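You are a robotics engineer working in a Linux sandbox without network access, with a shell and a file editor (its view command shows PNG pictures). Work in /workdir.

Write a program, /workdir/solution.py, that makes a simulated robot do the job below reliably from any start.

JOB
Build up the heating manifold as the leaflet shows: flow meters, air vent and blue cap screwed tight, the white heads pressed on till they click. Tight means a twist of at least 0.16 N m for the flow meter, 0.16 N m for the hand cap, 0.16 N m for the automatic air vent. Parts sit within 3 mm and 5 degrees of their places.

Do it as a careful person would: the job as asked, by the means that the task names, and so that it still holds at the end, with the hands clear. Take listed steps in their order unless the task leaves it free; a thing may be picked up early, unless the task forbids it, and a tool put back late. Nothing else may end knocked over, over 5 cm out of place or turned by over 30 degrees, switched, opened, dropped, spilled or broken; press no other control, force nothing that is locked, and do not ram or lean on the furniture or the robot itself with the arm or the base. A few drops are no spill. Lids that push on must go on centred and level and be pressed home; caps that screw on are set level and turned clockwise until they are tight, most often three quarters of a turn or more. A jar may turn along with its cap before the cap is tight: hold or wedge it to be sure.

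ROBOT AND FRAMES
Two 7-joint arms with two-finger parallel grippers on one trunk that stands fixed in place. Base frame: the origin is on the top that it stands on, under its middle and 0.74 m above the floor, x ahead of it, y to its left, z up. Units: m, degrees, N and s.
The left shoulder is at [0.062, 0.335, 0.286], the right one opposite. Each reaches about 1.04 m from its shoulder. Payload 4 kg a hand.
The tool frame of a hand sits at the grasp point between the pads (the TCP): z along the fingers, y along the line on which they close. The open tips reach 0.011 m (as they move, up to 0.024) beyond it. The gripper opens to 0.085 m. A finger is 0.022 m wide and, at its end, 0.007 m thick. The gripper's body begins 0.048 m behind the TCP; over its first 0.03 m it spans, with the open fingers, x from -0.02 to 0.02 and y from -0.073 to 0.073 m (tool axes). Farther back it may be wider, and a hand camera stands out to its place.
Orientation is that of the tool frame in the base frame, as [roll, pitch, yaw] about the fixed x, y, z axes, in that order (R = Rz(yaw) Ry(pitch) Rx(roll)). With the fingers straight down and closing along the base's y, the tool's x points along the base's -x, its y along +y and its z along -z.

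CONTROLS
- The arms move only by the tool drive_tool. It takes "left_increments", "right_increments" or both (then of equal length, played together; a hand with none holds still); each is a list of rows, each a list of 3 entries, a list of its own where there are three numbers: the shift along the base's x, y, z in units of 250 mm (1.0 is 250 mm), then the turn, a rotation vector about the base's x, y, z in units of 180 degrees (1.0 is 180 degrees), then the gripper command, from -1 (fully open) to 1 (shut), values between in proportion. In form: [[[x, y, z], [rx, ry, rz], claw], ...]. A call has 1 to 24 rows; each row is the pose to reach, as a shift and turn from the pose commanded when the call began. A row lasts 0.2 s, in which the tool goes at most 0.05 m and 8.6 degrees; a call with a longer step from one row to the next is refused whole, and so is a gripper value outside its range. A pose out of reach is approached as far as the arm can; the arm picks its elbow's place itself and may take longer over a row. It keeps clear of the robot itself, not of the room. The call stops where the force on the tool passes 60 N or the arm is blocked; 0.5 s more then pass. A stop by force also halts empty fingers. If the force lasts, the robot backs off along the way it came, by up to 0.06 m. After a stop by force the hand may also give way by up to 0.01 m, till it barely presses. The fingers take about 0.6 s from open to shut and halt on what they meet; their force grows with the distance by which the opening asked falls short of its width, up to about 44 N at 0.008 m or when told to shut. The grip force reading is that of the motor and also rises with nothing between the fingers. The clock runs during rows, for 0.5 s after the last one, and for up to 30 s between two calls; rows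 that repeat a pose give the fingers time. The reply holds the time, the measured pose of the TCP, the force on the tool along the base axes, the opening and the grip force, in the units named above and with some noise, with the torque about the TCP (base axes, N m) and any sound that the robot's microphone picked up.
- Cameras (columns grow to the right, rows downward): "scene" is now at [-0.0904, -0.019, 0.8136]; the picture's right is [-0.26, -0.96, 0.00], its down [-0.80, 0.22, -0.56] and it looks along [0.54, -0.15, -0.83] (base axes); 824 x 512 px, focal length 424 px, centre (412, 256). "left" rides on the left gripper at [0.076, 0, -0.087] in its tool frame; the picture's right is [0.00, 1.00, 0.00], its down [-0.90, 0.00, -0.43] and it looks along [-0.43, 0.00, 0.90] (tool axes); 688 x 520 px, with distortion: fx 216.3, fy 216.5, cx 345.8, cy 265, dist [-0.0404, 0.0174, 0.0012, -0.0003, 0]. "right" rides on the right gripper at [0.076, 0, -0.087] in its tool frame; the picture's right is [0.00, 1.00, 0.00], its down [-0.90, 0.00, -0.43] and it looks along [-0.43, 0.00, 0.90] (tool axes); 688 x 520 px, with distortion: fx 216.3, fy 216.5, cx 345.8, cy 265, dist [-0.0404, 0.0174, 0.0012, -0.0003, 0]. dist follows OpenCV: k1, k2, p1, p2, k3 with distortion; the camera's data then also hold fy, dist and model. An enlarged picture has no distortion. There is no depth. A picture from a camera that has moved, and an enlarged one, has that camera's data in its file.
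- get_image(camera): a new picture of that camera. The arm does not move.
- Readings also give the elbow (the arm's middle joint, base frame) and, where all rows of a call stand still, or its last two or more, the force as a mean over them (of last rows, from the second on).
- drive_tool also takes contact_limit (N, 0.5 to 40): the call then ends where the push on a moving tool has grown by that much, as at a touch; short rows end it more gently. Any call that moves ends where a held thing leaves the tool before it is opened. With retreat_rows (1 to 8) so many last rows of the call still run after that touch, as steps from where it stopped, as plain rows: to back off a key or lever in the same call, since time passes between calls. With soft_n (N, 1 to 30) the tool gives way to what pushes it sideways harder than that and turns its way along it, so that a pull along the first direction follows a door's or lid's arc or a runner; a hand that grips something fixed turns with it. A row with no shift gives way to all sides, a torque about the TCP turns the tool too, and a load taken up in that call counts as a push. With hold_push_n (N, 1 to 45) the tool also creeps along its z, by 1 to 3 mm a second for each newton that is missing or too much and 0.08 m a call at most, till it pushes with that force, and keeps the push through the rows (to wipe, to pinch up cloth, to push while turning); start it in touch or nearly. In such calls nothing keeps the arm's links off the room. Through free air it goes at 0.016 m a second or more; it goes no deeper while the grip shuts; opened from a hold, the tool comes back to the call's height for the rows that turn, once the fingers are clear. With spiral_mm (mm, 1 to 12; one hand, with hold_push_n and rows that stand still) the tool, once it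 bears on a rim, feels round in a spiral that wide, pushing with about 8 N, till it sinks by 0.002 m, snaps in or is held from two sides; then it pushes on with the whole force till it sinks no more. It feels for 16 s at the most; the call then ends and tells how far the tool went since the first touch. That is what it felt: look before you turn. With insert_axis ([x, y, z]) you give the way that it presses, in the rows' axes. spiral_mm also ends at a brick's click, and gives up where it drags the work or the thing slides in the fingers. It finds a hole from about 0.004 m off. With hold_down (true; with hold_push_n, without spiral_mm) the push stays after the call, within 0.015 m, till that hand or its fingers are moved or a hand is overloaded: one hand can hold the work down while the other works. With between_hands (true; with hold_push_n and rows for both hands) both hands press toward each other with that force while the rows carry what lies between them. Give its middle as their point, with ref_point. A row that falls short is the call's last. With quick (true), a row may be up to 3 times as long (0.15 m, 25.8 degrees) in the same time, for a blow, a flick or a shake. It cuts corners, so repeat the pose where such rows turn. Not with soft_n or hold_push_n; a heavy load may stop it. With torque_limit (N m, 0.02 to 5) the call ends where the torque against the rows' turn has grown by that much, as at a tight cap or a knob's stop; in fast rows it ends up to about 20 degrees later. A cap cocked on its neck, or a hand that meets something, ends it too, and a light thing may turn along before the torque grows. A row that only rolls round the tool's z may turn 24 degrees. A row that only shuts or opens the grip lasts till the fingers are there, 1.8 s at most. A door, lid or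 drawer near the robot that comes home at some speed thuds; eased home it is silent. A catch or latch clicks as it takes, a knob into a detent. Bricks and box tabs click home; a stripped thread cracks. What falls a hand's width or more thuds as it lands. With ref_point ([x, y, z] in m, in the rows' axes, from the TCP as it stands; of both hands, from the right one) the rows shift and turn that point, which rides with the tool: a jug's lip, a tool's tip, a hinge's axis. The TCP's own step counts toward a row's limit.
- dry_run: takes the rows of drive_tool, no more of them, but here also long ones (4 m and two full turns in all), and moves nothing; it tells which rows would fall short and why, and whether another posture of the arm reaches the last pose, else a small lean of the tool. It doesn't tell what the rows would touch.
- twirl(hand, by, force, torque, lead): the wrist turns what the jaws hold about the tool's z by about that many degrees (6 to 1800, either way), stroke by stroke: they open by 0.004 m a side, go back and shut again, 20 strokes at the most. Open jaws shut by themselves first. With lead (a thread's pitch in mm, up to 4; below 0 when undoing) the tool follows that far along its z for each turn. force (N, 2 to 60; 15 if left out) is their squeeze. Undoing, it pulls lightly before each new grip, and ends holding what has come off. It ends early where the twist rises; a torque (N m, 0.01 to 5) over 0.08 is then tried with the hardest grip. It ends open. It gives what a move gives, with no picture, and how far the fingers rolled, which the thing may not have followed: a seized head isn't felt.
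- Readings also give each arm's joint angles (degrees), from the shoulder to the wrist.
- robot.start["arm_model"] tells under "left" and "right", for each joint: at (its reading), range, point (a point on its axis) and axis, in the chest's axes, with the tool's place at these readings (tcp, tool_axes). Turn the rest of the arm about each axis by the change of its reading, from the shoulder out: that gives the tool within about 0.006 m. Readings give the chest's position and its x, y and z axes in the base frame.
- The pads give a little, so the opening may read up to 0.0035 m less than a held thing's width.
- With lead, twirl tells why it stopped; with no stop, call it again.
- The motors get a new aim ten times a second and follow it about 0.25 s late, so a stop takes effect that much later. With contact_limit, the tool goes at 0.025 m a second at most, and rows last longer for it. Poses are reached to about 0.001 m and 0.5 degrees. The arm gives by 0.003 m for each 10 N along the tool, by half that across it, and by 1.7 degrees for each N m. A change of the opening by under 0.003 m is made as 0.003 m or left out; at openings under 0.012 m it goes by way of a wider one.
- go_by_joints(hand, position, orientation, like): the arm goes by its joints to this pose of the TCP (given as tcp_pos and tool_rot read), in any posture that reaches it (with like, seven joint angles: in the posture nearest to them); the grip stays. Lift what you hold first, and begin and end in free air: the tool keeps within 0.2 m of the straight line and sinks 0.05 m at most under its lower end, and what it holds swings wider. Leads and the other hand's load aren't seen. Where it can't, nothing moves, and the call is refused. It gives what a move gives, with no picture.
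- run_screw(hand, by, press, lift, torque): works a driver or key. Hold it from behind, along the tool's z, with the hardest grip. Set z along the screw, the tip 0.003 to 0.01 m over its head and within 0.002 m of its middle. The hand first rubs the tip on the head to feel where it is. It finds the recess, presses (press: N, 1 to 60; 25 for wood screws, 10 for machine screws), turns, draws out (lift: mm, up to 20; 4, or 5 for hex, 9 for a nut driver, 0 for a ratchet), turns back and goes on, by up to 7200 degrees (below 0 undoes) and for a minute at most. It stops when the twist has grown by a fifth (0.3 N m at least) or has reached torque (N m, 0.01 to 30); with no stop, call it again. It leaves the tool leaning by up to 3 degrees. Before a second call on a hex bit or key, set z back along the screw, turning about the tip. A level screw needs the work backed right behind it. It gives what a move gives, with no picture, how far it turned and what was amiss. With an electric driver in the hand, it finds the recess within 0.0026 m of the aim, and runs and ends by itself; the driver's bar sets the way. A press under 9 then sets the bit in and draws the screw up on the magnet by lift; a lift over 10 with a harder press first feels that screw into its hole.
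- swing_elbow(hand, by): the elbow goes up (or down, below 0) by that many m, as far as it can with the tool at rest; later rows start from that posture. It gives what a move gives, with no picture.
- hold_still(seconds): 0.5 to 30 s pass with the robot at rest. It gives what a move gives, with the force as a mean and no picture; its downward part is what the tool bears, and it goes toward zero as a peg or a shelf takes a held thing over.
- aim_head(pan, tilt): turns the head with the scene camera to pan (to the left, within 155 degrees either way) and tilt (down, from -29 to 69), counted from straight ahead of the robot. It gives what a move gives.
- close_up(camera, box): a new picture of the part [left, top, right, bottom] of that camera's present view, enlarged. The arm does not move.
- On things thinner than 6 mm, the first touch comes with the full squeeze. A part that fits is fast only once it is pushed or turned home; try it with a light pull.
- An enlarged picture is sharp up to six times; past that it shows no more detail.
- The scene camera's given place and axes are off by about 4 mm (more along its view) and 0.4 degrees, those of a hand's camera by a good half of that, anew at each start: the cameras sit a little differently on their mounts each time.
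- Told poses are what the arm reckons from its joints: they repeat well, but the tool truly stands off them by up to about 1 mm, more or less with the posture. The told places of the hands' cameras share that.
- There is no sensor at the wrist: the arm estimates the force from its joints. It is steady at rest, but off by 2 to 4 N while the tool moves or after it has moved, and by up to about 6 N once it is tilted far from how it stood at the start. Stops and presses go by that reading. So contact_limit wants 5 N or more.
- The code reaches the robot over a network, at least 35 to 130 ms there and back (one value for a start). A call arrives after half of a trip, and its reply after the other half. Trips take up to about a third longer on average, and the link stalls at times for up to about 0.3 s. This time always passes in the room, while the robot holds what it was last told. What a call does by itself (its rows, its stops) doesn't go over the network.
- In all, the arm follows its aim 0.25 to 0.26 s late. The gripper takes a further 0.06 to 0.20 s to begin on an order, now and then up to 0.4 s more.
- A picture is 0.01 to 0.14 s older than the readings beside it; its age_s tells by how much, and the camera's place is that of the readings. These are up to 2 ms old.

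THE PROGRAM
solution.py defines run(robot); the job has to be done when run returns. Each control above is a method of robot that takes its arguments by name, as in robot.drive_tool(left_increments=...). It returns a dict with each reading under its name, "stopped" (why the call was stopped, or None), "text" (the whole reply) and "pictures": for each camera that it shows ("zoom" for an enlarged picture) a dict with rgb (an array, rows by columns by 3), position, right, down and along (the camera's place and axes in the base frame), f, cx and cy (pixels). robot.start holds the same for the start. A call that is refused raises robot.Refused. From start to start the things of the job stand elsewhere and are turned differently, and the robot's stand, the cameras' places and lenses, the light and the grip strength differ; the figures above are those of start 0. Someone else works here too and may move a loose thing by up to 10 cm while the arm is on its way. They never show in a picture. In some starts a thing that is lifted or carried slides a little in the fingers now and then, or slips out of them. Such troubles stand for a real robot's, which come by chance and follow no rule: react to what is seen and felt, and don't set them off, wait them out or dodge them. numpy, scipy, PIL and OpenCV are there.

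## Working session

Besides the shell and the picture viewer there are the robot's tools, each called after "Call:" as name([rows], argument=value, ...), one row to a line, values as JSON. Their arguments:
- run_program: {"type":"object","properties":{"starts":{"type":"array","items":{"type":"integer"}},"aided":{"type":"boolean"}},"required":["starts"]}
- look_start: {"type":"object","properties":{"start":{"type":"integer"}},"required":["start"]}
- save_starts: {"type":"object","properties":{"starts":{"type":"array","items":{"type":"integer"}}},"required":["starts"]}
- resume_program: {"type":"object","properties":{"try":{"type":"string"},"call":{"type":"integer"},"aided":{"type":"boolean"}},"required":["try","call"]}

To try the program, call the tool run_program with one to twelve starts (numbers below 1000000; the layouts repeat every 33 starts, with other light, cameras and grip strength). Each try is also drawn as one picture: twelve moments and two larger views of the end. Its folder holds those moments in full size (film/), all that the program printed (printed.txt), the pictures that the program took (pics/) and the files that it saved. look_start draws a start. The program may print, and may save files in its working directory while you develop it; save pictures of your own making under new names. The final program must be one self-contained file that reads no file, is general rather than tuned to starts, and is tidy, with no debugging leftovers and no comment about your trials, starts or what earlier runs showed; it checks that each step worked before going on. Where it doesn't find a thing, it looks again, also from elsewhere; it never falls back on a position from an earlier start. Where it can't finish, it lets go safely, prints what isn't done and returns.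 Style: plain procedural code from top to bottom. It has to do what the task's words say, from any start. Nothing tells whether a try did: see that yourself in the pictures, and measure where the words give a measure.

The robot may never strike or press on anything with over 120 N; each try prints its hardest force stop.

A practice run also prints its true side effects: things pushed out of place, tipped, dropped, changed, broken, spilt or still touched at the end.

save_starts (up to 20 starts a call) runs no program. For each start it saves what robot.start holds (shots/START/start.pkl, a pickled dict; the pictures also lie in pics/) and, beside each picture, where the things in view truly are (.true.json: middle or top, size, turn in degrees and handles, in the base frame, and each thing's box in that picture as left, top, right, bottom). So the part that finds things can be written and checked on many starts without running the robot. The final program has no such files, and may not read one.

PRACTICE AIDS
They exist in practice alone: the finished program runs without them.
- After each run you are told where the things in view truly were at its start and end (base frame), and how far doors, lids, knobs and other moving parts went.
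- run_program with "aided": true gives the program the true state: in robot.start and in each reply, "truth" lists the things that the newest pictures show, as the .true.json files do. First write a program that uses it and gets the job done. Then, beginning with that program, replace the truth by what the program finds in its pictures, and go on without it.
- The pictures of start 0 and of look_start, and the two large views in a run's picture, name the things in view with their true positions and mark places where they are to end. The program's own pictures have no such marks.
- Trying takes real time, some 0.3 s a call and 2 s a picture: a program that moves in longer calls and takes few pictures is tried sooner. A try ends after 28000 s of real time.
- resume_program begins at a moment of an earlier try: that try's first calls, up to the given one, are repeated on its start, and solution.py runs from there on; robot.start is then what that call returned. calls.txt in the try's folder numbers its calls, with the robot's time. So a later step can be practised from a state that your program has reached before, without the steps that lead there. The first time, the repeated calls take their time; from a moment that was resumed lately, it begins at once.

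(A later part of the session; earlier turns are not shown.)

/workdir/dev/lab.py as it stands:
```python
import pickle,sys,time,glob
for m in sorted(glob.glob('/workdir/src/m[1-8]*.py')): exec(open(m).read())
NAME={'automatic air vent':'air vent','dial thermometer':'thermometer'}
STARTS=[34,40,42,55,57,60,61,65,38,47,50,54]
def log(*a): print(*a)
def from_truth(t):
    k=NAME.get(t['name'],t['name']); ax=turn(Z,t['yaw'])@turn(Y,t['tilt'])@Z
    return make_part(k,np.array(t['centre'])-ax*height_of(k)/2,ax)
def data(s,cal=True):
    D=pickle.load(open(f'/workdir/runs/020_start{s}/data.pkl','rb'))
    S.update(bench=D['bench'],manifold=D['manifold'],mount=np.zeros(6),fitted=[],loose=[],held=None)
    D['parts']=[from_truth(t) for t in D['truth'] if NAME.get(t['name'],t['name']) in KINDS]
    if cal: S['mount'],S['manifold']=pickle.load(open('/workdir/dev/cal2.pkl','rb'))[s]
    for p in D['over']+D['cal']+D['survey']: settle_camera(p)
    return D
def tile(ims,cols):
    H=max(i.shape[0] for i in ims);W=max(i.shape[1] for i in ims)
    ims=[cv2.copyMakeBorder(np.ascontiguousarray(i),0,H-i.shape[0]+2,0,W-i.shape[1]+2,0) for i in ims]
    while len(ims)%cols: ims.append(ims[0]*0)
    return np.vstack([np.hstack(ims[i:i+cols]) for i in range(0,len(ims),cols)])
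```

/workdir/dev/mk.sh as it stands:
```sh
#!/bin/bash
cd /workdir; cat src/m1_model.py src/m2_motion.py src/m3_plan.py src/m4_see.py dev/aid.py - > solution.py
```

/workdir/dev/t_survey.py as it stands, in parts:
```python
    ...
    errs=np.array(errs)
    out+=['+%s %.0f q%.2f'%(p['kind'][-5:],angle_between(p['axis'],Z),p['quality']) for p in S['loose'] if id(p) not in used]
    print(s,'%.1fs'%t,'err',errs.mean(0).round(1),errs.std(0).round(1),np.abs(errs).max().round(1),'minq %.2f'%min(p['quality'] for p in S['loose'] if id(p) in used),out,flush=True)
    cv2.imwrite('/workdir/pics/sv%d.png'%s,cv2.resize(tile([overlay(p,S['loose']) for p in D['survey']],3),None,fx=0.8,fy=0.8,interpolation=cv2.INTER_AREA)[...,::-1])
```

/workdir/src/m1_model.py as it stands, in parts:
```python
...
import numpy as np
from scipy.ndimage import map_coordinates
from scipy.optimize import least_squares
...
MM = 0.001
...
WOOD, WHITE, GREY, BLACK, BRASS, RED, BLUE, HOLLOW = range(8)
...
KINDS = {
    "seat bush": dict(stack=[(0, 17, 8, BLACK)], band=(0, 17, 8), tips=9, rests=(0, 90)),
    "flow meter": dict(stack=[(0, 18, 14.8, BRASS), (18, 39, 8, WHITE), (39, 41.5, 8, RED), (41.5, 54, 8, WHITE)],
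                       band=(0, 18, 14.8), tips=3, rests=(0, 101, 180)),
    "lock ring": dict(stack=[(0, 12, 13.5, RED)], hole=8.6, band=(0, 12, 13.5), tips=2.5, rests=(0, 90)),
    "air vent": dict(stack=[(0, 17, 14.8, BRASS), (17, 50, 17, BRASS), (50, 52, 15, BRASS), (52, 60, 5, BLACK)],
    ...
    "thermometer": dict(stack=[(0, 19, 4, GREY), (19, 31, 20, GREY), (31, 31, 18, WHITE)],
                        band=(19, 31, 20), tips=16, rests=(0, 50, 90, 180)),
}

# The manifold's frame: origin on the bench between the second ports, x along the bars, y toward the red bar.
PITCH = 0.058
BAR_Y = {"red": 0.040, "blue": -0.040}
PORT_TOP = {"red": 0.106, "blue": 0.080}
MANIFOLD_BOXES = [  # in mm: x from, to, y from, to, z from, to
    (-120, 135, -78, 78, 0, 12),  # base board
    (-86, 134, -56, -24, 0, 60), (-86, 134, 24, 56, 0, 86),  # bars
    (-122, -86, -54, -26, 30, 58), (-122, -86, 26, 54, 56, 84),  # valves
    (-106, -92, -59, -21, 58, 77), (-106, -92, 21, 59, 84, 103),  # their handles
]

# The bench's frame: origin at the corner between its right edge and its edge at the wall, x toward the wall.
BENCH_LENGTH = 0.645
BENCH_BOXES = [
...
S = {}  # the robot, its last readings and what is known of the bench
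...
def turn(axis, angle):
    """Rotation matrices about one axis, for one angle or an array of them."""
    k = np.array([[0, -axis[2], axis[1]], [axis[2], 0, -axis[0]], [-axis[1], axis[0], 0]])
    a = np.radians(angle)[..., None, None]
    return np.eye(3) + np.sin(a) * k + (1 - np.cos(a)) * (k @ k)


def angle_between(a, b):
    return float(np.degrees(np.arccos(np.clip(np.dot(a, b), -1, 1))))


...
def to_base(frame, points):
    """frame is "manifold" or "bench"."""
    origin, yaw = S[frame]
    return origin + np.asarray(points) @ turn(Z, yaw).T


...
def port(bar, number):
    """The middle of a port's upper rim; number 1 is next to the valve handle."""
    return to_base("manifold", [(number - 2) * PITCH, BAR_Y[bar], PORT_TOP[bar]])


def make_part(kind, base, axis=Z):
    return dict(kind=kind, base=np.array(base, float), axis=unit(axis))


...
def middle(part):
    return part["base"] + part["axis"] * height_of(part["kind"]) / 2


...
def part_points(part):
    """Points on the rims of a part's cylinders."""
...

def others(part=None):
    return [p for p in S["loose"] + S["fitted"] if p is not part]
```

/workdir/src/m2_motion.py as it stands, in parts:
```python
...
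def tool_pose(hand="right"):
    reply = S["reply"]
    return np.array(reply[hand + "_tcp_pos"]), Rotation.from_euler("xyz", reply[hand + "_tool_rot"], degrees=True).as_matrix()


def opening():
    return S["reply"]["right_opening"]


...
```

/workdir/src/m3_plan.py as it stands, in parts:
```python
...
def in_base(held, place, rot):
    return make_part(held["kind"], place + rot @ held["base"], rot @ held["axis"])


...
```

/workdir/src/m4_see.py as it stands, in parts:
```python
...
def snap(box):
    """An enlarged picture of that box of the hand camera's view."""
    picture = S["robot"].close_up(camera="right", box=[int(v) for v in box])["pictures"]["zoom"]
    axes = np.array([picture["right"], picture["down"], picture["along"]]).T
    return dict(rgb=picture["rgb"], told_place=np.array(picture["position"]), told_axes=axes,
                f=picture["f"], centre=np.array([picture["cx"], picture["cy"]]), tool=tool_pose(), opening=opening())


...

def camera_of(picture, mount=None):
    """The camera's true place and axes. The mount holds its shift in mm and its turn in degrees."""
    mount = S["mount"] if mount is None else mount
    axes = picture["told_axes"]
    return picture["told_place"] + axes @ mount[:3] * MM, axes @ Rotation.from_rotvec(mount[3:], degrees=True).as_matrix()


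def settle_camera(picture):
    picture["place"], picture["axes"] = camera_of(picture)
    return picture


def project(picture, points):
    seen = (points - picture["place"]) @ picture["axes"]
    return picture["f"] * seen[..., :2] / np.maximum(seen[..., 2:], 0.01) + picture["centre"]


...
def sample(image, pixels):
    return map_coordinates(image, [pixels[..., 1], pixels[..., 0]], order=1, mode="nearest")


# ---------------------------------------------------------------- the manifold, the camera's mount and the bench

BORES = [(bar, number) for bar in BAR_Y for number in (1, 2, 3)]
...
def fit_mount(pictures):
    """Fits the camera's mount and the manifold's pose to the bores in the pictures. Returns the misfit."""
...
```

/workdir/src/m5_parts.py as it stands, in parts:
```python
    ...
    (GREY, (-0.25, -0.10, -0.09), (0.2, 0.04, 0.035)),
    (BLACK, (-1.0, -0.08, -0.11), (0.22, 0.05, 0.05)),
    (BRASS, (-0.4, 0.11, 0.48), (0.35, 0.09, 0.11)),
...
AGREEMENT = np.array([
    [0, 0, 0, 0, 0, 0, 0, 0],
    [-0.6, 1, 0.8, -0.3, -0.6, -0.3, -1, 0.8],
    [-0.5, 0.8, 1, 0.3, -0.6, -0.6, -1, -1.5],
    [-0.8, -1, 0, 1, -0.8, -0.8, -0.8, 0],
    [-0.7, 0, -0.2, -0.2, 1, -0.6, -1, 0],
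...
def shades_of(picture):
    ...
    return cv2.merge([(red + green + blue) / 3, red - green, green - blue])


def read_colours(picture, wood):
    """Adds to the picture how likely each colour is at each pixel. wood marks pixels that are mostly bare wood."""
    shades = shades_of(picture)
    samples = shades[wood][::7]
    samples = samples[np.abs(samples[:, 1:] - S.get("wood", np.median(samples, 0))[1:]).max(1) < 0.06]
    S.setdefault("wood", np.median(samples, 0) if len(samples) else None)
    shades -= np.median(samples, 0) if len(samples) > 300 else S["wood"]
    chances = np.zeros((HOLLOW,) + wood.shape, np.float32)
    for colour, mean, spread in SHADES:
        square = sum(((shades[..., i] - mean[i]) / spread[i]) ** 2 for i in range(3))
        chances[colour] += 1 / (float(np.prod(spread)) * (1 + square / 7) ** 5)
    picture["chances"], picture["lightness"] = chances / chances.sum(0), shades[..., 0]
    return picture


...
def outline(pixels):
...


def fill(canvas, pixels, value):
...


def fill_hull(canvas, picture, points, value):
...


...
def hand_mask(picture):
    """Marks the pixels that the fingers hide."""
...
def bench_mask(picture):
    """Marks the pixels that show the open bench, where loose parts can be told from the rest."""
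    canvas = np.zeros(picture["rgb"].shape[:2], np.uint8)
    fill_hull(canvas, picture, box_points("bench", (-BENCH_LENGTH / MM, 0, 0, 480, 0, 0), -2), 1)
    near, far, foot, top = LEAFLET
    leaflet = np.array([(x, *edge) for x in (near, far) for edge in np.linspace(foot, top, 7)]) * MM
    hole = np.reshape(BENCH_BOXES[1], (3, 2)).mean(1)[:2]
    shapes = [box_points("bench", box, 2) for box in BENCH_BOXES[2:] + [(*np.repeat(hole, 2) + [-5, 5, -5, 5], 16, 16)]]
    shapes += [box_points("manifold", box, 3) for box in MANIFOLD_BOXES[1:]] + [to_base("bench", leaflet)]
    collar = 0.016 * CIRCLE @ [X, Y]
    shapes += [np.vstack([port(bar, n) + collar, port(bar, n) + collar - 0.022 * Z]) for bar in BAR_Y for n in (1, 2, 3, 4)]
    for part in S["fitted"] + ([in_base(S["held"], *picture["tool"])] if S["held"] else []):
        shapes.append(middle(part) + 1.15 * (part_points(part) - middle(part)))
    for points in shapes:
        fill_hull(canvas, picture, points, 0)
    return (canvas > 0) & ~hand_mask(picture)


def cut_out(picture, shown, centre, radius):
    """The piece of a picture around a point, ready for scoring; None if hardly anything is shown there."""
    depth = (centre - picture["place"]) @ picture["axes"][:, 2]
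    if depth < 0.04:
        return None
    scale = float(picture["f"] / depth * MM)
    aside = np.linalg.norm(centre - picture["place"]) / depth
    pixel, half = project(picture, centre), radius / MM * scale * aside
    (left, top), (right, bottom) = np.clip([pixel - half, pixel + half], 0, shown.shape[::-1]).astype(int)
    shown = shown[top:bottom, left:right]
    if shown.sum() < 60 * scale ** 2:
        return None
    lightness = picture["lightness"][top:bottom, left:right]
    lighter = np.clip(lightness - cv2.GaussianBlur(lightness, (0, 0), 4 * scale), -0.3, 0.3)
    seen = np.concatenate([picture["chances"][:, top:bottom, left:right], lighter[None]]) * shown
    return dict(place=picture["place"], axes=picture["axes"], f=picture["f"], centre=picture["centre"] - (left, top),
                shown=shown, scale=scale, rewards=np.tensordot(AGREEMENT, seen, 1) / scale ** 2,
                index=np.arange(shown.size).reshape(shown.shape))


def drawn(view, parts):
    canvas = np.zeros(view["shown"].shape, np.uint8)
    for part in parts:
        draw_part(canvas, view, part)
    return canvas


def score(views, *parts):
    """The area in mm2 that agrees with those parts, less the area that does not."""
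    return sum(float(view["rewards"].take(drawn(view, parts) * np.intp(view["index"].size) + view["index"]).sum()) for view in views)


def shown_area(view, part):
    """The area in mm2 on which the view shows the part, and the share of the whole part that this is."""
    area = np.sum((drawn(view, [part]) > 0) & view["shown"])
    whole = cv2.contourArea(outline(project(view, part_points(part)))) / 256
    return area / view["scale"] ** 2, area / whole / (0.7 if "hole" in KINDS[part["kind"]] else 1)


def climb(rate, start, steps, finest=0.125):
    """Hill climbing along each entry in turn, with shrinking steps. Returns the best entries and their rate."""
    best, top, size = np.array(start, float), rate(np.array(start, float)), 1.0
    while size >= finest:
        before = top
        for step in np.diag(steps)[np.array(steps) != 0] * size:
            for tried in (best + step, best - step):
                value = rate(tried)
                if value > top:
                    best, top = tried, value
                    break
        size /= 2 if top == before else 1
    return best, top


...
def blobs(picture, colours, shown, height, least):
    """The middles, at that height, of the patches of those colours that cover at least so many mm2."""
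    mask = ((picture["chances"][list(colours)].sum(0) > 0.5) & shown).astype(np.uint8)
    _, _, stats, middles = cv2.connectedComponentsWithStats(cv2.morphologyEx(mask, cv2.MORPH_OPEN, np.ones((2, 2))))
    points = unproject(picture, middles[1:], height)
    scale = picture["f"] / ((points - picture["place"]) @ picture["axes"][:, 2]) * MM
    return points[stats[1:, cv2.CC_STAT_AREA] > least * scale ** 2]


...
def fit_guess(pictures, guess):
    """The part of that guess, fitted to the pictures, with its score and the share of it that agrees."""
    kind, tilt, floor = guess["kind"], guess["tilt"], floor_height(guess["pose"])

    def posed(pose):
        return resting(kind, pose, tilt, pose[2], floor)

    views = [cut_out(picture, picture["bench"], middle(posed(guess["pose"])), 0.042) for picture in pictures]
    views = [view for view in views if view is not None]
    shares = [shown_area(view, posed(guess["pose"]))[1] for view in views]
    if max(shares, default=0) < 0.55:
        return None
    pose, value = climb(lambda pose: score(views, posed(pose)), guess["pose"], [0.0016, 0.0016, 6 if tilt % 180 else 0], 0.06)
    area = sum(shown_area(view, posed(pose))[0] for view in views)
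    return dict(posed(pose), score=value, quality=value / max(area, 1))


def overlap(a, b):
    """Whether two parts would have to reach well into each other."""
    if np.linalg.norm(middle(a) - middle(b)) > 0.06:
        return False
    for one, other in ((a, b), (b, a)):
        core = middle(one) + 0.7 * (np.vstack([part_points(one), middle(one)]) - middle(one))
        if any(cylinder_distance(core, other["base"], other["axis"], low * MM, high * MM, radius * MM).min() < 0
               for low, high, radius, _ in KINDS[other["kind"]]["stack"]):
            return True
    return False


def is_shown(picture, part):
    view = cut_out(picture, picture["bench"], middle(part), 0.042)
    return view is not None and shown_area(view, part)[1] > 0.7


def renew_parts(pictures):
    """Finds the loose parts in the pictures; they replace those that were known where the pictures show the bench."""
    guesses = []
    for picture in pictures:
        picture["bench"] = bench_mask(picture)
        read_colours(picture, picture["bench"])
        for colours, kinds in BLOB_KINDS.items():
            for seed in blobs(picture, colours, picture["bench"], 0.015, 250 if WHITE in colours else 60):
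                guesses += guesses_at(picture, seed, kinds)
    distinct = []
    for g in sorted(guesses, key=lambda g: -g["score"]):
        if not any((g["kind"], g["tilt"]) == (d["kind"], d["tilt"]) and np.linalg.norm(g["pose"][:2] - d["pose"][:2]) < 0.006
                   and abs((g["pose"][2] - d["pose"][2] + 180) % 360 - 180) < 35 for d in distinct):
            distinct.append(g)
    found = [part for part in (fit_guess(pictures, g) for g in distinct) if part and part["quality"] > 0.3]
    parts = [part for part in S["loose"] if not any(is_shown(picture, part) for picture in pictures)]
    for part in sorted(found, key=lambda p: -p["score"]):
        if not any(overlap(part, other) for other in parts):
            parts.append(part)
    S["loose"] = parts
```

View /workdir/pics/m.png

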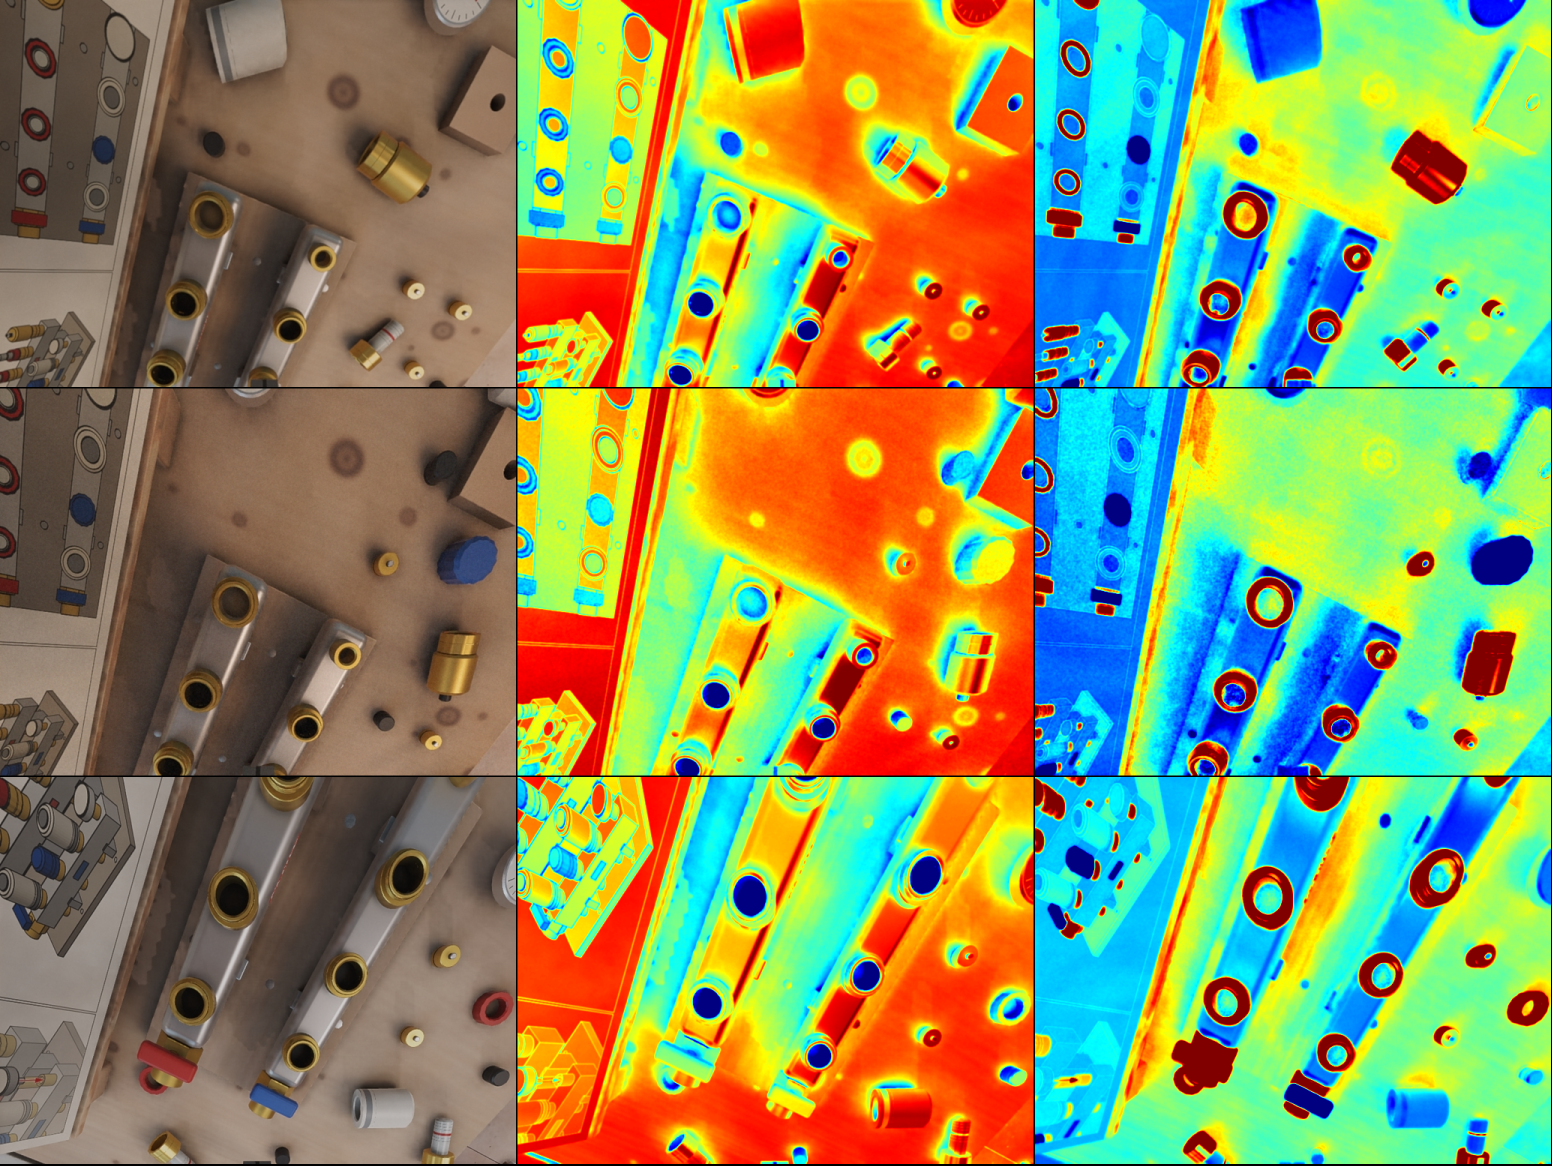

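```bash
cd /workdir; python3 - <<'E'
s=open('src/m5_parts.py').read()
s=s.replace("(BLACK, (-1.0, -0.08, -0.11), (0.22, 0.05, 0.05)),","(BLACK, (-0.92, -0.07, -0.1), (0.25, 0.05, 0.05)),")
s=s.replace("[-0.8, -1, 0, 1, -0.8, -0.8, -0.8, 0],","[-0.6, -1, 0.2, 0.6, -0.8, -0.8, -0.8, -2],")
s=s.replace('''picture["chances"], picture["lightness"] = chances / chances.sum(0), shades[..., 0]
    return picture
''','''picture["chances"], picture["shades"] = chances / chances.sum(0), shades
    return picture


def sharp_edges(shades, scale):
    """Edges that are sharper than a shadow's, as complex numbers: strength up to 1, twice the normal's angle."""
    def slopes(blur):
        smooth = cv2.GaussianBlur(shades * np.float32([1, 2.5, 2.5]), (0, 0), blur)
        gx, gy = cv2.Sobel(smooth, -1, 1, 0) / 8, cv2.Sobel(smooth, -1, 0, 1) / 8
        return np.sum((gx + 1j * gy) ** 2, -1), np.sqrt(np.sum(gx ** 2 + gy ** 2, -1))

    blur = max(0.5, 0.25 * scale)
    (direction, fine), (_, coarse) = slopes(blur), slopes(3 * blur + 1)
    step = np.maximum(fine - coarse, 0) * (2.5 * blur + 2)
    return direction / (np.abs(direction) + 1e-9) * step / (step + 0.08)
''')
a=s.index('    lightness = picture["lightness"]'); b=s.index('def drawn(')
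s=s[:a]+'''    shades = picture["shades"][top:bottom, left:right]
    lighter = np.clip(shades[..., 0] - cv2.GaussianBlur(shades[..., 0], (0, 0), 4 * scale), -0.3, 0.3)
    seen = np.concatenate([picture["chances"][:, top:bottom, left:right], lighter[None]]) * shown
    return dict(place=picture["place"], axes=picture["axes"], f=picture["f"], centre=picture["centre"] - (left, top),
                shown=shown, inner=cv2.erode(np.uint8(shown), np.ones((3, 3)), borderValue=0) > 0, scale=scale,
                rewards=np.tensordot(AGREEMENT, seen, 1) / scale ** 2, edges=sharp_edges(shades, scale),
                index=np.arange(shown.size).reshape(shown.shape))


'''+s[b:]
a=s.index('def score('); b=s.index('def shown_area(')
s=s[:a]+'''def evidence(view, parts):
    """In mm2, the area that agrees with those parts less the area that does not; in mm, the length of their
    outline that lies on sharp edges, and all of it that is shown."""
    canvas = drawn(view, parts)
    sharp = length = 0.0
    for contour in cv2.findContours(canvas, cv2.RETR_LIST, cv2.CHAIN_APPROX_NONE)[0]:
        x, y = contour[:, 0].T
        around = np.arange(len(x))
        tangent = (x + 1j * y).take(around + 3, mode="wrap") - (x + 1j * y).take(around - 3, mode="wrap")
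        counted = view["inner"][y, x]
        sharp -= np.sum((view["edges"][y, x] * np.exp(-2j * np.angle(tangent))).real[counted])
        length += counted.sum()
    area = view["rewards"].take(canvas * np.intp(canvas.size) + view["index"]).sum()
    return np.array([area, sharp / view["scale"], length / view["scale"]])


def score(views, *parts):
    return sum(evidence(view, parts) @ (1, 6, -2) for view in views)


'''+s[b:]
s=s.replace('''    mask = ((picture["chances"][list(colours)].sum(0) > 0.5) & shown).astype(np.uint8)
''','''    mask = ((picture["chances"][list(colours)].sum(0) > 0.4) & shown).astype(np.uint8)
    if BLACK in colours:  # unlike a shadow, a black part is darker than what lies around it
        size = int(0.026 * picture["f"] / (picture["place"][2] - height))
        mask &= cv2.morphologyEx(picture["shades"][..., 0], cv2.MORPH_BLACKHAT, np.ones((size, size), np.uint8)) > 0.3
''')
s=s.replace('''    return dict(posed(pose), score=value, quality=value / max(area, 1))''','''    agreeing, sharp, length = sum(evidence(view, [posed(pose)]) for view in views)
    return dict(posed(pose), score=value, quality=agreeing / max(area, 1), sharp=sharp / max(length, 1))''')
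s=s.replace('part["quality"] > 0.3]','part["quality"] > 0.3 and part["sharp"] > 0.2]')
open('src/m5_parts.py','w').write(s)
s=open('dev/t_survey.py').read()
s=s.replace("'+%s %.0f q%.2f'%(p['kind'][-5:],angle_between(p['axis'],Z),p['quality'])","'+%s %.0f q%.2f s%.2f'%(p['kind'][-5:],angle_between(p['axis'],Z),p['quality'],p['sharp'])")
s=s.replace("'minq %.2f'%min(p['quality'] for p in S['loose'] if id(p) in used)","'minq %.2f mins %.2f'%tuple(min(p[k] for p in S['loose'] if id(p) in used) for k in('quality','sharp'))")
open('dev/t_survey.py','w').write(s)
E
export OMP_NUM_THREADS=1 OPENBLAS_NUM_THREADS=1; python3 dev/t_survey.py 34 40 42 55 57 60 > /tmp/a.txt & python3 dev/t_survey.py 61 65 38 47 50 54 > /tmp/b.txt; wait; cat /tmp/a.txt /tmp/b.txt
```

```text
34 19.9s err [-0.6  0.4] [0.5 0.4] 1.5 minq 0.57 mins 0.43 ['+ vent 90 q0.90 s0.58', '+d cap 0 q0.78 s0.50', '+ bush 90 q0.41 s0.24']
40 17.4s err [ 0.2 -0.2] [0.5 0.4] 1.1 minq 0.58 mins 0.51 ['+d cap 0 q0.82 s0.54', '+ vent 90 q0.87 s0.57']
42 16.7s err [0.3 0.7] [0.4 0.5] 1.5 minq 0.56 mins 0.44 ['+ vent 90 q0.88 s0.55', '+d cap 0 q0.85 s0.72']
55 14.1s err [-0.4 -1.3] [0.3 0.4] 2.4 minq 0.59 mins 0.60 ['+ vent 90 q0.90 s0.60', '+d cap 0 q0.88 s0.78']
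57 15.6s err [-0.8 -0.5] [0.6 0.3] 1.4 minq 0.46 mins 0.56 ['+d cap 0 q0.85 s0.58', '+ vent 90 q0.93 s0.67']
60 13.5s err [-0.2 -0.4] [0.3 0.3] 0.8 minq 0.51 mins 0.64 ['+ vent 90 q0.88 s0.56', '+d cap 0 q0.83 s0.63']
61 14.9s err [-0.3  0.5] [0.2 0.4] 1.2 minq 0.60 mins 0.64 ['+d cap 0 q0.85 s0.66', '+ vent 90 q0.93 s0.69']
65 17.8s err [-0.7 -0.7] [0.5 0.3] 1.3 minq 0.55 mins 0.44 ['+ vent 90 q0.89 s0.56', '+d cap 0 q0.91 s0.74']
38 17.4s err [-0.5  2. ] [0.3 0.4] 2.6 minq 0.62 mins 0.45 ['+d cap 0 q0.85 s0.65', '+ vent 90 q0.93 s0.66']
47 17.7s err [0.3 1.1] [0.5 0.4] 1.7 minq 0.47 mins 0.47 ['WRONG valve insert>valve insert 139', '+d cap 0 q0.85 s0.59', '+ vent 90 q0.92 s0.60', '+ bush 90 q0.45 s0.27']
50 16.6s err [-0.7 -1.1] [0.4 0.5] 1.9 minq 0.44 mins 0.43 ['+ vent 90 q0.89 s0.51', '+d cap 0 q0.82 s0.63']
54 17.4s err [0.2 0. ] [0.4 0.3] 0.8 minq 0.41 mins 0.55 ['+d cap 0 q0.81 s0.61', '+ vent 90 q0.97 s0.76', '+ bush 90 q0.33 s0.29']
```

```bash
cd /workdir; python3 - <<'E'
exec(open('/workdir/dev/lab.py').read())
ims=[]
LINES=[((-645,0,0),(-645,480,0)),((0,0,0),(0,480,0)),((-645,0,0),(0,0,0)),((-537,360,75),(-119,360,75)),((-537,360,75),(-537,510,332)),((-119,360,75),(-119,510,332)),
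((-98,118,18),(-48,118,18)),((-98,168,18),(-48,168,18)),((-98,118,18),(-98,168,18)),((-48,118,18),(-48,168,18))]
for s,k,i in [(40,'over',0),(60,'over',0),(60,'survey',0),(60,'survey',3),(60,'survey',4),(60,'survey',7)]:
    D=data(s); p=D[k][i]; im=p['rgb'].copy()
    for a,b in LINES:
        for u in project(p,to_base('bench',np.linspace(a,b,25)*MM)):
            if abs(u).max()<2000: cv2.circle(im,(int(u[0]*16),int(u[1]*16)),16,(0,255,0),-1,shift=4)
    ims.append(im)
cv2.imwrite('/workdir/pics/m.png',tile(ims,3)[...,::-1])
E
```

```text
(no output)
```

View /workdir/pics/m.png

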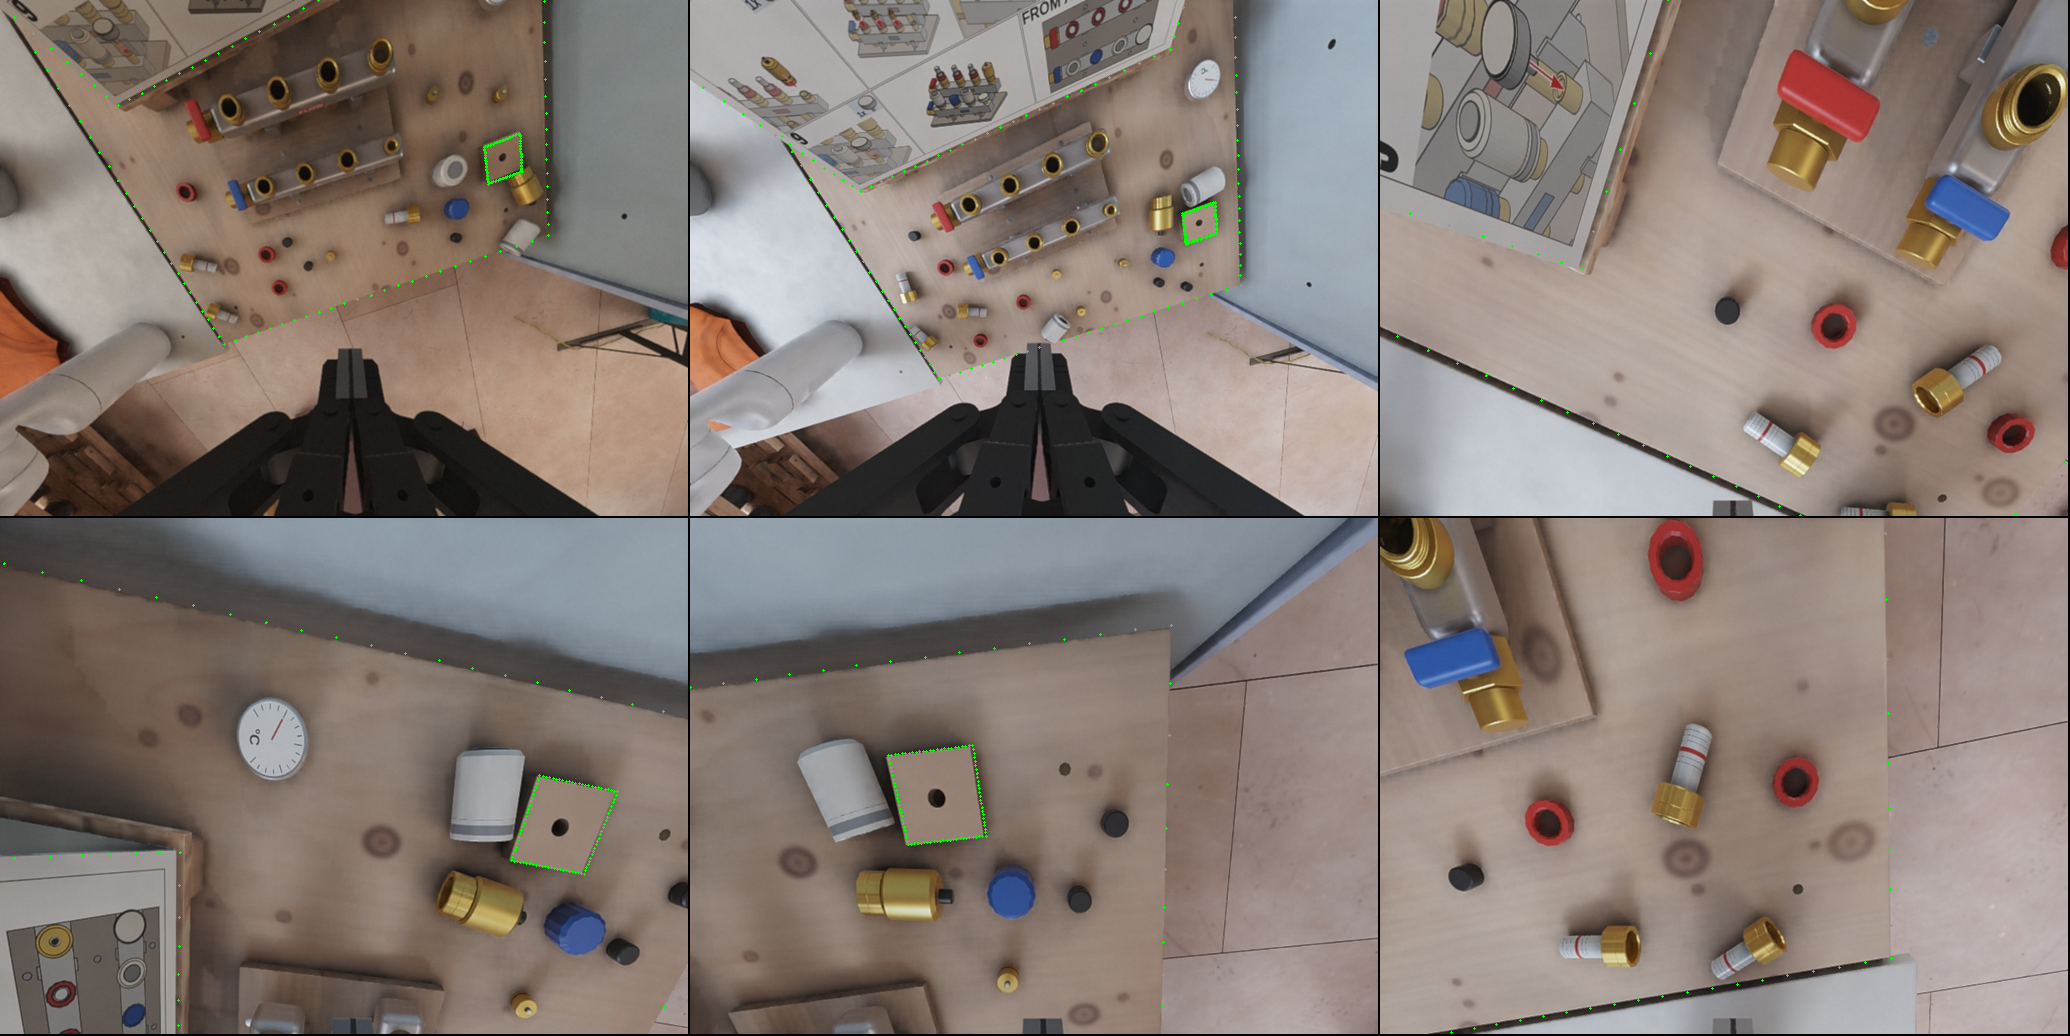

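```bash
cd /workdir; python3 - <<'E'
s=open('src/m1_model.py').read()
s=s.replace('''                        band=(19, 31, 20), tips=16, rests=(0, 50, 90, 180)),
}
''','''                        band=(19, 31, 20), tips=16, rests=(0, 50, 90, 180)),
    # pieces of the manifold by which it is found
    "port": dict(stack=[(-16, -8, 13.5, BRASS), (-8, 0, 11, BRASS), (0, 0, 8.6, BLACK)]),
    "small port": dict(stack=[(-16, 0, 9, BRASS), (0, 0, 4.8, BLACK)]),
    "red handle": dict(stack=[(-19, 19, 7, RED)]),
    "blue handle": dict(stack=[(-19, 19, 7, BLUE)]),
}

# The leaflet's steps: what goes on which port. A fitted part's base stands so many mm above the port's rim.
STEPS = [(kind, bar, number) for kind, bar, numbers in (
    ("seat bush", "red", (1, 2, 3)), ("flow meter", "red", (1, 2, 3)), ("lock ring", "red", (1, 2, 3)),
    ("air vent", "red", (4,)), ("valve insert", "blue", (1, 2, 3)), ("hand cap", "blue", (2,)),
    ("actuator head", "blue", (1, 3)), ("thermometer", "blue", (4,))) for number in numbers]
SEAT = {"seat bush": -17, "flow meter": -7, "lock ring": 11, "air vent": -7, "valve insert": -17.5,
        "hand cap": -7, "actuator head": -7, "thermometer": -17.5}
''')
s=s.replace('''def others(part=None):
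    return [p for p in S["loose"] + S["fitted"] if p is not part]
''','''def seated(kind, bar, number):
    return make_part(kind, port(bar, number) + SEAT[kind] * MM * Z)


def fitted_parts():
    """The parts fitted so far, but for the bushes, which vanish in their ports."""
    return [seated(*step) for step in S["done"] if step[0] != "seat bush"]


def others(part=None):
    return [p for p in S["loose"] if p is not part] + fitted_parts()
''')
open('src/m1_model.py','w').write(s)
s=open('src/m5_parts.py').read()
s=s.replace('for part in S["fitted"] + (','for part in fitted_parts() + (')
s=s.replace('part["sharp"] > 0.2]','part["sharp"] > 0.33]')
open('src/m5_parts.py','w').write(s)
s=open('src/m4_see.py').read()
a=s.index('# ---------------------------------------------------------------- the manifold, the camera')
rest=s[a:]; s=s[:a].rstrip()+'\n'
s=s.replace('''    return dict(rgb=picture["rgb"], told_place=np.array(picture["position"]), told_axes=axes,
                f=picture["f"], centre=np.array([picture["cx"], picture["cy"]]), tool=tool_pose(), opening=opening())''',
'''    return settle_camera(dict(rgb=picture["rgb"], told_place=np.array(picture["position"]), told_axes=axes, f=picture["f"],
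                              centre=np.array([picture["cx"], picture["cy"]]), tool=tool_pose(), opening=opening()))''')
a=s.index('def camera_of('); b=s.index('def project(')
s=s[:a]+'''def settle_camera(picture):
    """Adds the camera's true place and axes. The mount holds its shift in mm and its turn in degrees."""
    axes, shift, swing = picture["told_axes"], S["mount"][:3], S["mount"][3:]
    picture["place"] = picture["told_place"] + axes @ shift * MM
    picture["axes"] = axes @ Rotation.from_rotvec(swing, degrees=True).as_matrix()
    return picture


'''+s[b:]
open('src/m4_see.py','w').write(s)
open('src/m6_find.py','w').write('\n\n'+rest+'''

def port_parts(bar, number):
    """A port and what has been fitted on it, from the bottom up."""
    own = make_part("small port" if (bar, number) == ("blue", 4) else "port", port(bar, number))
    return [own] + [part for part in fitted_parts() if np.linalg.norm((part["base"] - own["base"])[:2]) < 0.01]


def handle(bar):
    return make_part(bar + " handle", to_base("manifold", [-0.099, BAR_Y[bar], PORT_TOP[bar] - 0.008]), to_base("manifold", Y) - S["manifold"][0])


def manifold_groups():
    return [[handle(bar)] for bar in BAR_Y] + [port_parts(bar, number) for bar in BAR_Y for number in (1, 2, 3, 4)]


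def free_of_hand(picture):
    """Marks the pixels that neither the fingers nor the part in them hide."""
    canvas = np.uint8(hand_mask(picture))
    if S["held"]:
        part = in_base(S["held"], *picture["tool"])
        fill_hull(canvas, picture, middle(part) + 1.3 * (part_points(part) - middle(part)), 1)
    return canvas == 0


def fit_manifold(picture, steps, finest):
    """Shifts and turns the manifold till its handles and ports fit the picture. Returns their median agreement."""
    shown, (origin, yaw) = free_of_hand(picture), S["manifold"]
    views = [cut_out(picture, shown, middle(group[-1]), 0.04) for group in manifold_groups()]

    def rate(change):
        S["manifold"] = (origin + [change[0], change[1], 0], yaw + change[2])
        return sum(score([view], *group) for view, group in zip(views, manifold_groups()) if view)

    rate(climb(rate, np.zeros(3), steps, finest)[0])
    shares = [agreement([view], group)[0] for view, group in zip(views, manifold_groups())
              if view and shown_share(view, group[-1]) > 0.5]
    return np.median(shares) if len(shares) > 2 else 0.0


def find_manifold(picture):
    """Tries each pair of a red and a blue patch as the valve handles. True if the manifold was found."""
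    shown = free_of_hand(picture)
    read_colours(picture, shown)
    known, best = S["manifold"], (0.4, None)
    for red in blobs(picture, (RED,), shown, PORT_TOP["red"] - 0.005, 200):
        for blue in blobs(picture, (BLUE,), shown, PORT_TOP["blue"] - 0.005, 200):
            x, y, _ = red - blue
            if abs(np.hypot(x, y) - (BAR_Y["red"] - BAR_Y["blue"])) < 0.012:
                yaw = np.degrees(np.arctan2(-x, y))
                S["manifold"] = ((red + blue) / 2 * [1, 1, 0] + turn(Z, yaw) @ X * 0.099, yaw)
                best = max(best, (fit_manifold(picture, [0.003, 0.003, 1.5], 0.2), S["manifold"]), key=lambda b: b[0])
    S["manifold"] = best[1] or known
    return best[1] is not None


def centre_on_port(picture, bar, number):
    """Shifts the manifold till that port, with what is on it, fits a picture from straight above. True if it does."""
    origin, yaw = S["manifold"]
    view = cut_out(picture, free_of_hand(picture), port(bar, number), 0.034)

    def rate(change):
        S["manifold"] = (origin + [change[0], change[1], 0], yaw)
        return score([view], *port_parts(bar, number))

    rate(climb(rate, np.zeros(2), [0.0016, 0.0016], 0.06)[0])
    return agreement([view], port_parts(bar, number))[1] > 0.35


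# Edges in the bench's frame, in mm: those that tell its x, then those that tell its y.
BENCH_EDGES = (
    [((-645, 0, 0), (-645, 450, 0)), ((0, 0, 0), (0, 450, 0)), ((-98, 118, 18), (-98, 168, 18)), ((-48, 118, 18), (-48, 168, 18))],
    [((-645, 0, 0), (0, 0, 0)), ((-537, 360, 75), (-119, 360, 75)), ((-98, 118, 18), (-48, 118, 18)), ((-98, 168, 18), (-48, 168, 18))],
)


def edge_support(pictures, edges, origins, yaw):
    """For each origin of the bench, how well those edges lie on sharp edges of the pictures: 1 at best."""
    total = np.zeros(len(origins))
    for picture in pictures:
        for ends in edges:
            pixels = project(picture, origins[:, None] + np.linspace(*ends, 40 if ends[0][2] != 18 else 16) * MM @ turn(Z, yaw).T)
            found = sample(picture["edges"].real, pixels) + 1j * sample(picture["edges"].imag, pixels)
            tangent = np.gradient(pixels @ [1, 1j], axis=1)
            total -= np.sum((found * np.exp(-2j * np.angle(tangent))).real, 1)
    return total / (112 * len(pictures))


def find_bench(pictures):
    """Looks for the bench's edges around the manifold. True if they were found."""
    for picture in pictures:
        edges = sharp_edges(shades_of(picture), 1.0) * ~hand_mask(picture)
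        picture["edges"] = np.pad(gaussian_filter(edges, 0.7)[1:-1, 1:-1], 1)
    centre, best = S["manifold"][0], (-np.inf, None)
    for yaw in S["manifold"][1] + np.arange(-15, 15, 0.5):
        x, y = turn(Z, yaw)[:, :2].T
        origins = centre - 0.27 * y + np.arange(0.2, 0.46, 0.0015)[:, None] * x
        origins = origins[edge_support(pictures, BENCH_EDGES[0][:2], origins, yaw).argmax()] + np.arange(-0.1, 0.1, 0.0015)[:, None] * y
        support = edge_support(pictures, BENCH_EDGES[0] + BENCH_EDGES[1], origins, yaw)
        best = max(best, (support.max(), np.r_[origins[support.argmax(), :2], yaw]), key=lambda b: b[0])
    pose, support = climb(lambda p: edge_support(pictures, BENCH_EDGES[0] + BENCH_EDGES[1], np.array([[p[0], p[1], 0]]), p[2])[0],
                          best[1], [0.002, 0.002, 0.4])
    S["bench"] = (np.array([pose[0], pose[1], 0]), pose[2])
    return support
''')
s=open('src/m1_model.py').read()
s=s.replace("import map_coordinates","import gaussian_filter, map_coordinates")
open('src/m1_model.py','w').write(s)
s=open('src/m5_parts.py').read()
a=s.index('def evidence('); b=s.index('def climb(')
s=s[:a]+'''def evidence(view, parts):
    """In mm2, the area that agrees with those parts less that which does not, and all the area of them that is shown.
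    In mm, the length of their outline that lies on sharp edges, and all the length that is shown."""
    canvas = drawn(view, parts)
    sharp = length = 0.0
    for contour in cv2.findContours(canvas, cv2.RETR_LIST, cv2.CHAIN_APPROX_NONE)[0]:
        x, y = contour[:, 0].T
        around = np.arange(len(x))
        tangent = (x + 1j * y).take(around + 3, mode="wrap") - (x + 1j * y).take(around - 3, mode="wrap")
        counted = view["inner"][y, x]
        sharp -= np.sum((view["edges"][y, x] * np.exp(-2j * np.angle(tangent))).real[counted])
        length += counted.sum()
    agreeing = view["rewards"].take(canvas * np.intp(canvas.size) + view["index"]).sum()
    area = np.count_nonzero(canvas * view["shown"]) / view["scale"] ** 2
    return np.array([agreeing, area, sharp / view["scale"], length / view["scale"]])


def score(views, *parts):
    return sum(evidence(view, parts) @ (1, 0, 6, -2) for view in views)


def agreement(views, parts):
    """How well the colours agree with those parts, and how sharp their outline is: 1 at best."""
    agreeing, area, sharp, length = sum(evidence(view, parts) for view in views)
    return agreeing / max(area, 1), sharp / max(length, 1)


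def shown_share(view, part):
    """The share of a part that the view shows."""
    canvas = np.zeros(view["shown"].shape, np.uint8)
    pixels = project(view, part_points(part))
    fill(canvas, pixels, 1)
    return np.count_nonzero(canvas * view["shown"]) / (cv2.contourArea(outline(pixels)) / 256)


'''+s[b:]
a=s.index('    shares = [shown_area('); b=s.index('def overlap(')
s=s[:a]+'''    if not any(shown_share(view, posed(guess["pose"])) > 0.55 for view in views):
        return None
    pose, value = climb(lambda pose: score(views, posed(pose)), guess["pose"], [0.0016, 0.0016, 6 if tilt % 180 else 0], 0.06)
    colours, sharp = agreement(views, [posed(pose)])
    usual = 1.0 if tilt in KINDS[kind]["rests"][:2] else 0.93
    return dict(posed(pose), score=value * usual, quality=colours, sharp=sharp) if colours > 0.3 and sharp > 0.33 else None


'''+s[b:]
s=s.replace('shown_area(view, part)[1] > 0.7','shown_share(view, part) > 0.7')
s=s.replace('''if part and part["quality"] > 0.3 and part["sharp"] > 0.33]''','if part]')
open('src/m5_parts.py','w').write(s)
s=open('dev/lab.py').read()
s=s.replace("fitted=[]","done=[]")
open('dev/lab.py','w').write(s)
E
cat > dev/t_find.py <<'E'
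exec(open('/workdir/dev/lab.py').read())
np.set_printoptions(precision=2,suppress=True,linewidth=200)
for s in [int(a) for a in sys.argv[1:]] or STARTS:
    D=data(s,cal=False); S.pop('wood',None); t0=time.time(); S['manifold']=None
    ok=find_manifold(D['over'][0]); m=S['manifold']; t1=time.time()
    print(s,ok,((m[0]-D['manifold'][0])[:2]*1e3),round(m[1]-D['manifold'][1],1),'q %.2f'%fit_manifold(D['over'][0],[0,0,0],1),'%.1fs'%(t1-t0),end=' | ')
    def bench(P):
        t0=time.time(); sup=find_bench(P); b=S['bench']; print('bench %.2f'%sup,(b[0]-D['bench'][0])[:2]*1e3,round(b[1],1),'%.1fs'%(time.time()-t0),end=' | ')
    bench(D['over'][:1])
    fit_mount(D['cal']); print('%.2f'%(fit_mount(D['cal'])*1e3),end=' ')
    for p in D['over']+D['survey']: settle_camera(p)
    bench(D['over'][:1]); bench(D['over'][:1]+D['survey'])
    print()
    m=S['manifold']; out=[]
    for p in D['cal'][2:3]:
        read_colours(p,free_of_hand(p))
        for b in BORES:
            S['manifold']=(m[0]+[0.001,-0.001,0],m[1]); centre_on_port(p,*b); v=cut_out(p,free_of_hand(p),port(*b),0.034)
            out.append(np.r_[(S['manifold'][0]-m[0])[:2]*1e3,agreement([v],port_parts(*b))])
    print('     ',*out)
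E
export OMP_NUM_THREADS=1 OPENBLAS_NUM_THREADS=1; python3 dev/t_find.py 34 40 42 55 57 60 > /tmp/a.txt & python3 dev/t_find.py 61 65 38 47 50 54 > /tmp/b.txt; wait; cat /tmp/a.txt /tmp/b.txt
```

```text
34 True [1.76 8.18] -0.1 q 0.50 0.1s | bench 0.66 [-4.38  7.5 ] -0.0 0.5s | 0.23 bench 1.00 [-2.58  1.06] -0.4 0.5s | bench 0.30 [-0.61  2.74] -0.0 4.5s | 
      [ 0.5  -0.3   0.84  0.8 ] [0.   0.1  0.76 0.84] [-0.2  -0.1   0.71  0.83] [0.4  0.1  0.82 0.81] [0.2  0.   0.83 0.8 ] [0.   0.4  0.83 0.82]
40 True [0.26 0.81] 0.9 q 0.49 0.2s | bench 0.97 [2.46 5.39] 0.3 0.4s | 0.18 bench 1.07 [-0.98  3.12] 0.2 0.4s | bench 0.29 [0.27 2.13] 0.1 4.3s | 
      [ 0.5  -0.2   0.82  0.77] [0.   0.   0.79 0.83] [ 0.   -0.1   0.73  0.85] [0.4 0.2 0.8 0.8] [0.3 0.  0.8 0.8] [0.   0.3  0.78 0.82]
61 True [0.83 2.28] 0.1 q 0.46 0.2s | bench 1.05 [1.51 3.9 ] -0.0 0.5s | 0.13 bench 1.15 [-2.01  2.86] -0.0 0.5s | bench 0.32 [-1.01  2.36] -0.0 4.5s | 
      [ 0.6  -0.2   0.71  0.78] [0.2  0.   0.64 0.84] [-0.1  -0.2   0.59  0.86] [0.7  0.1  0.72 0.81] [0.2  0.   0.76 0.81] [-0.2   0.4   0.72  0.85]
65 True [-2.1   2.32] -0.0 q 0.55 0.1s | bench 1.04 [-2.74  3.13] -0.2 0.4s | 0.26 bench 1.05 [-0.86 -0.04] -0.1 0.4s | bench 0.32 [-1.11  1.21] -0.0 4.3s | 
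      [0.9  0.   0.86 0.78] [0.5  0.1  0.76 0.83] [ 0.   -0.2   0.72  0.85] [0.6  0.3  0.83 0.82] [0.3  0.   0.84 0.82] [0.   0.4  0.81 0.83]
38 True [-1.95 -0.54] 0.0 q 0.50 0.1s | bench 1.17 [-2.41  2.26] 0.1 0.5s | 0.16 bench 1.16 [-1.98  3.84] -0.0 0.5s | bench 0.34 [-0.73  4.33] 0.1 4.4s | 
      [ 0.6  -0.4   0.76  0.8 ] [-0.1  -0.2   0.69  0.83] [-0.2  -0.4   0.67  0.86] [0.4  0.2  0.74 0.83] [0.1  0.2  0.78 0.82] [-0.4   0.3   0.73  0.84]
47 True [-2.31 -0.69] -0.1 q 0.45 0.2s | bench 1.12 [-2.68  3.15] 0.4 0.5s | 0.18 bench 1.10 [-0.33  3.21] 0.1 0.5s | bench 0.32 [0.42 3.21] 0.1 5.0s | 
      [ 0.8  -0.1   0.73  0.81] [0.1  0.   0.67 0.82] [0.   0.   0.65 0.84] [0.6  0.1  0.72 0.82] [0.3  0.1  0.73 0.79] [0.2  0.4  0.64 0.81]Traceback (most recent call last):
  File "/workdir/dev/t_find.py", line 6, in <module>
    print(s,ok,((m[0]-D['manifold'][0])[:2]*1e3),round(m[1]-D['manifold'][1],1),'q %.2f'%fit_manifold(D['over'][0],[0,0,0],1),'%.1fs'%(t1-t0),end=' | ')
                 ~^^^
TypeError: 'NoneType' object is not subscriptable
Traceback (most recent call last):
  File "/workdir/dev/t_find.py", line 6, in <module>
    print(s,ok,((m[0]-D['manifold'][0])[:2]*1e3),round(m[1]-D['manifold'][1],1),'q %.2f'%fit_manifold(D['over'][0],[0,0,0],1),'%.1fs'%(t1-t0),end=' | ')
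                 ~^^^
TypeError: 'NoneType' object is not subscriptable
```

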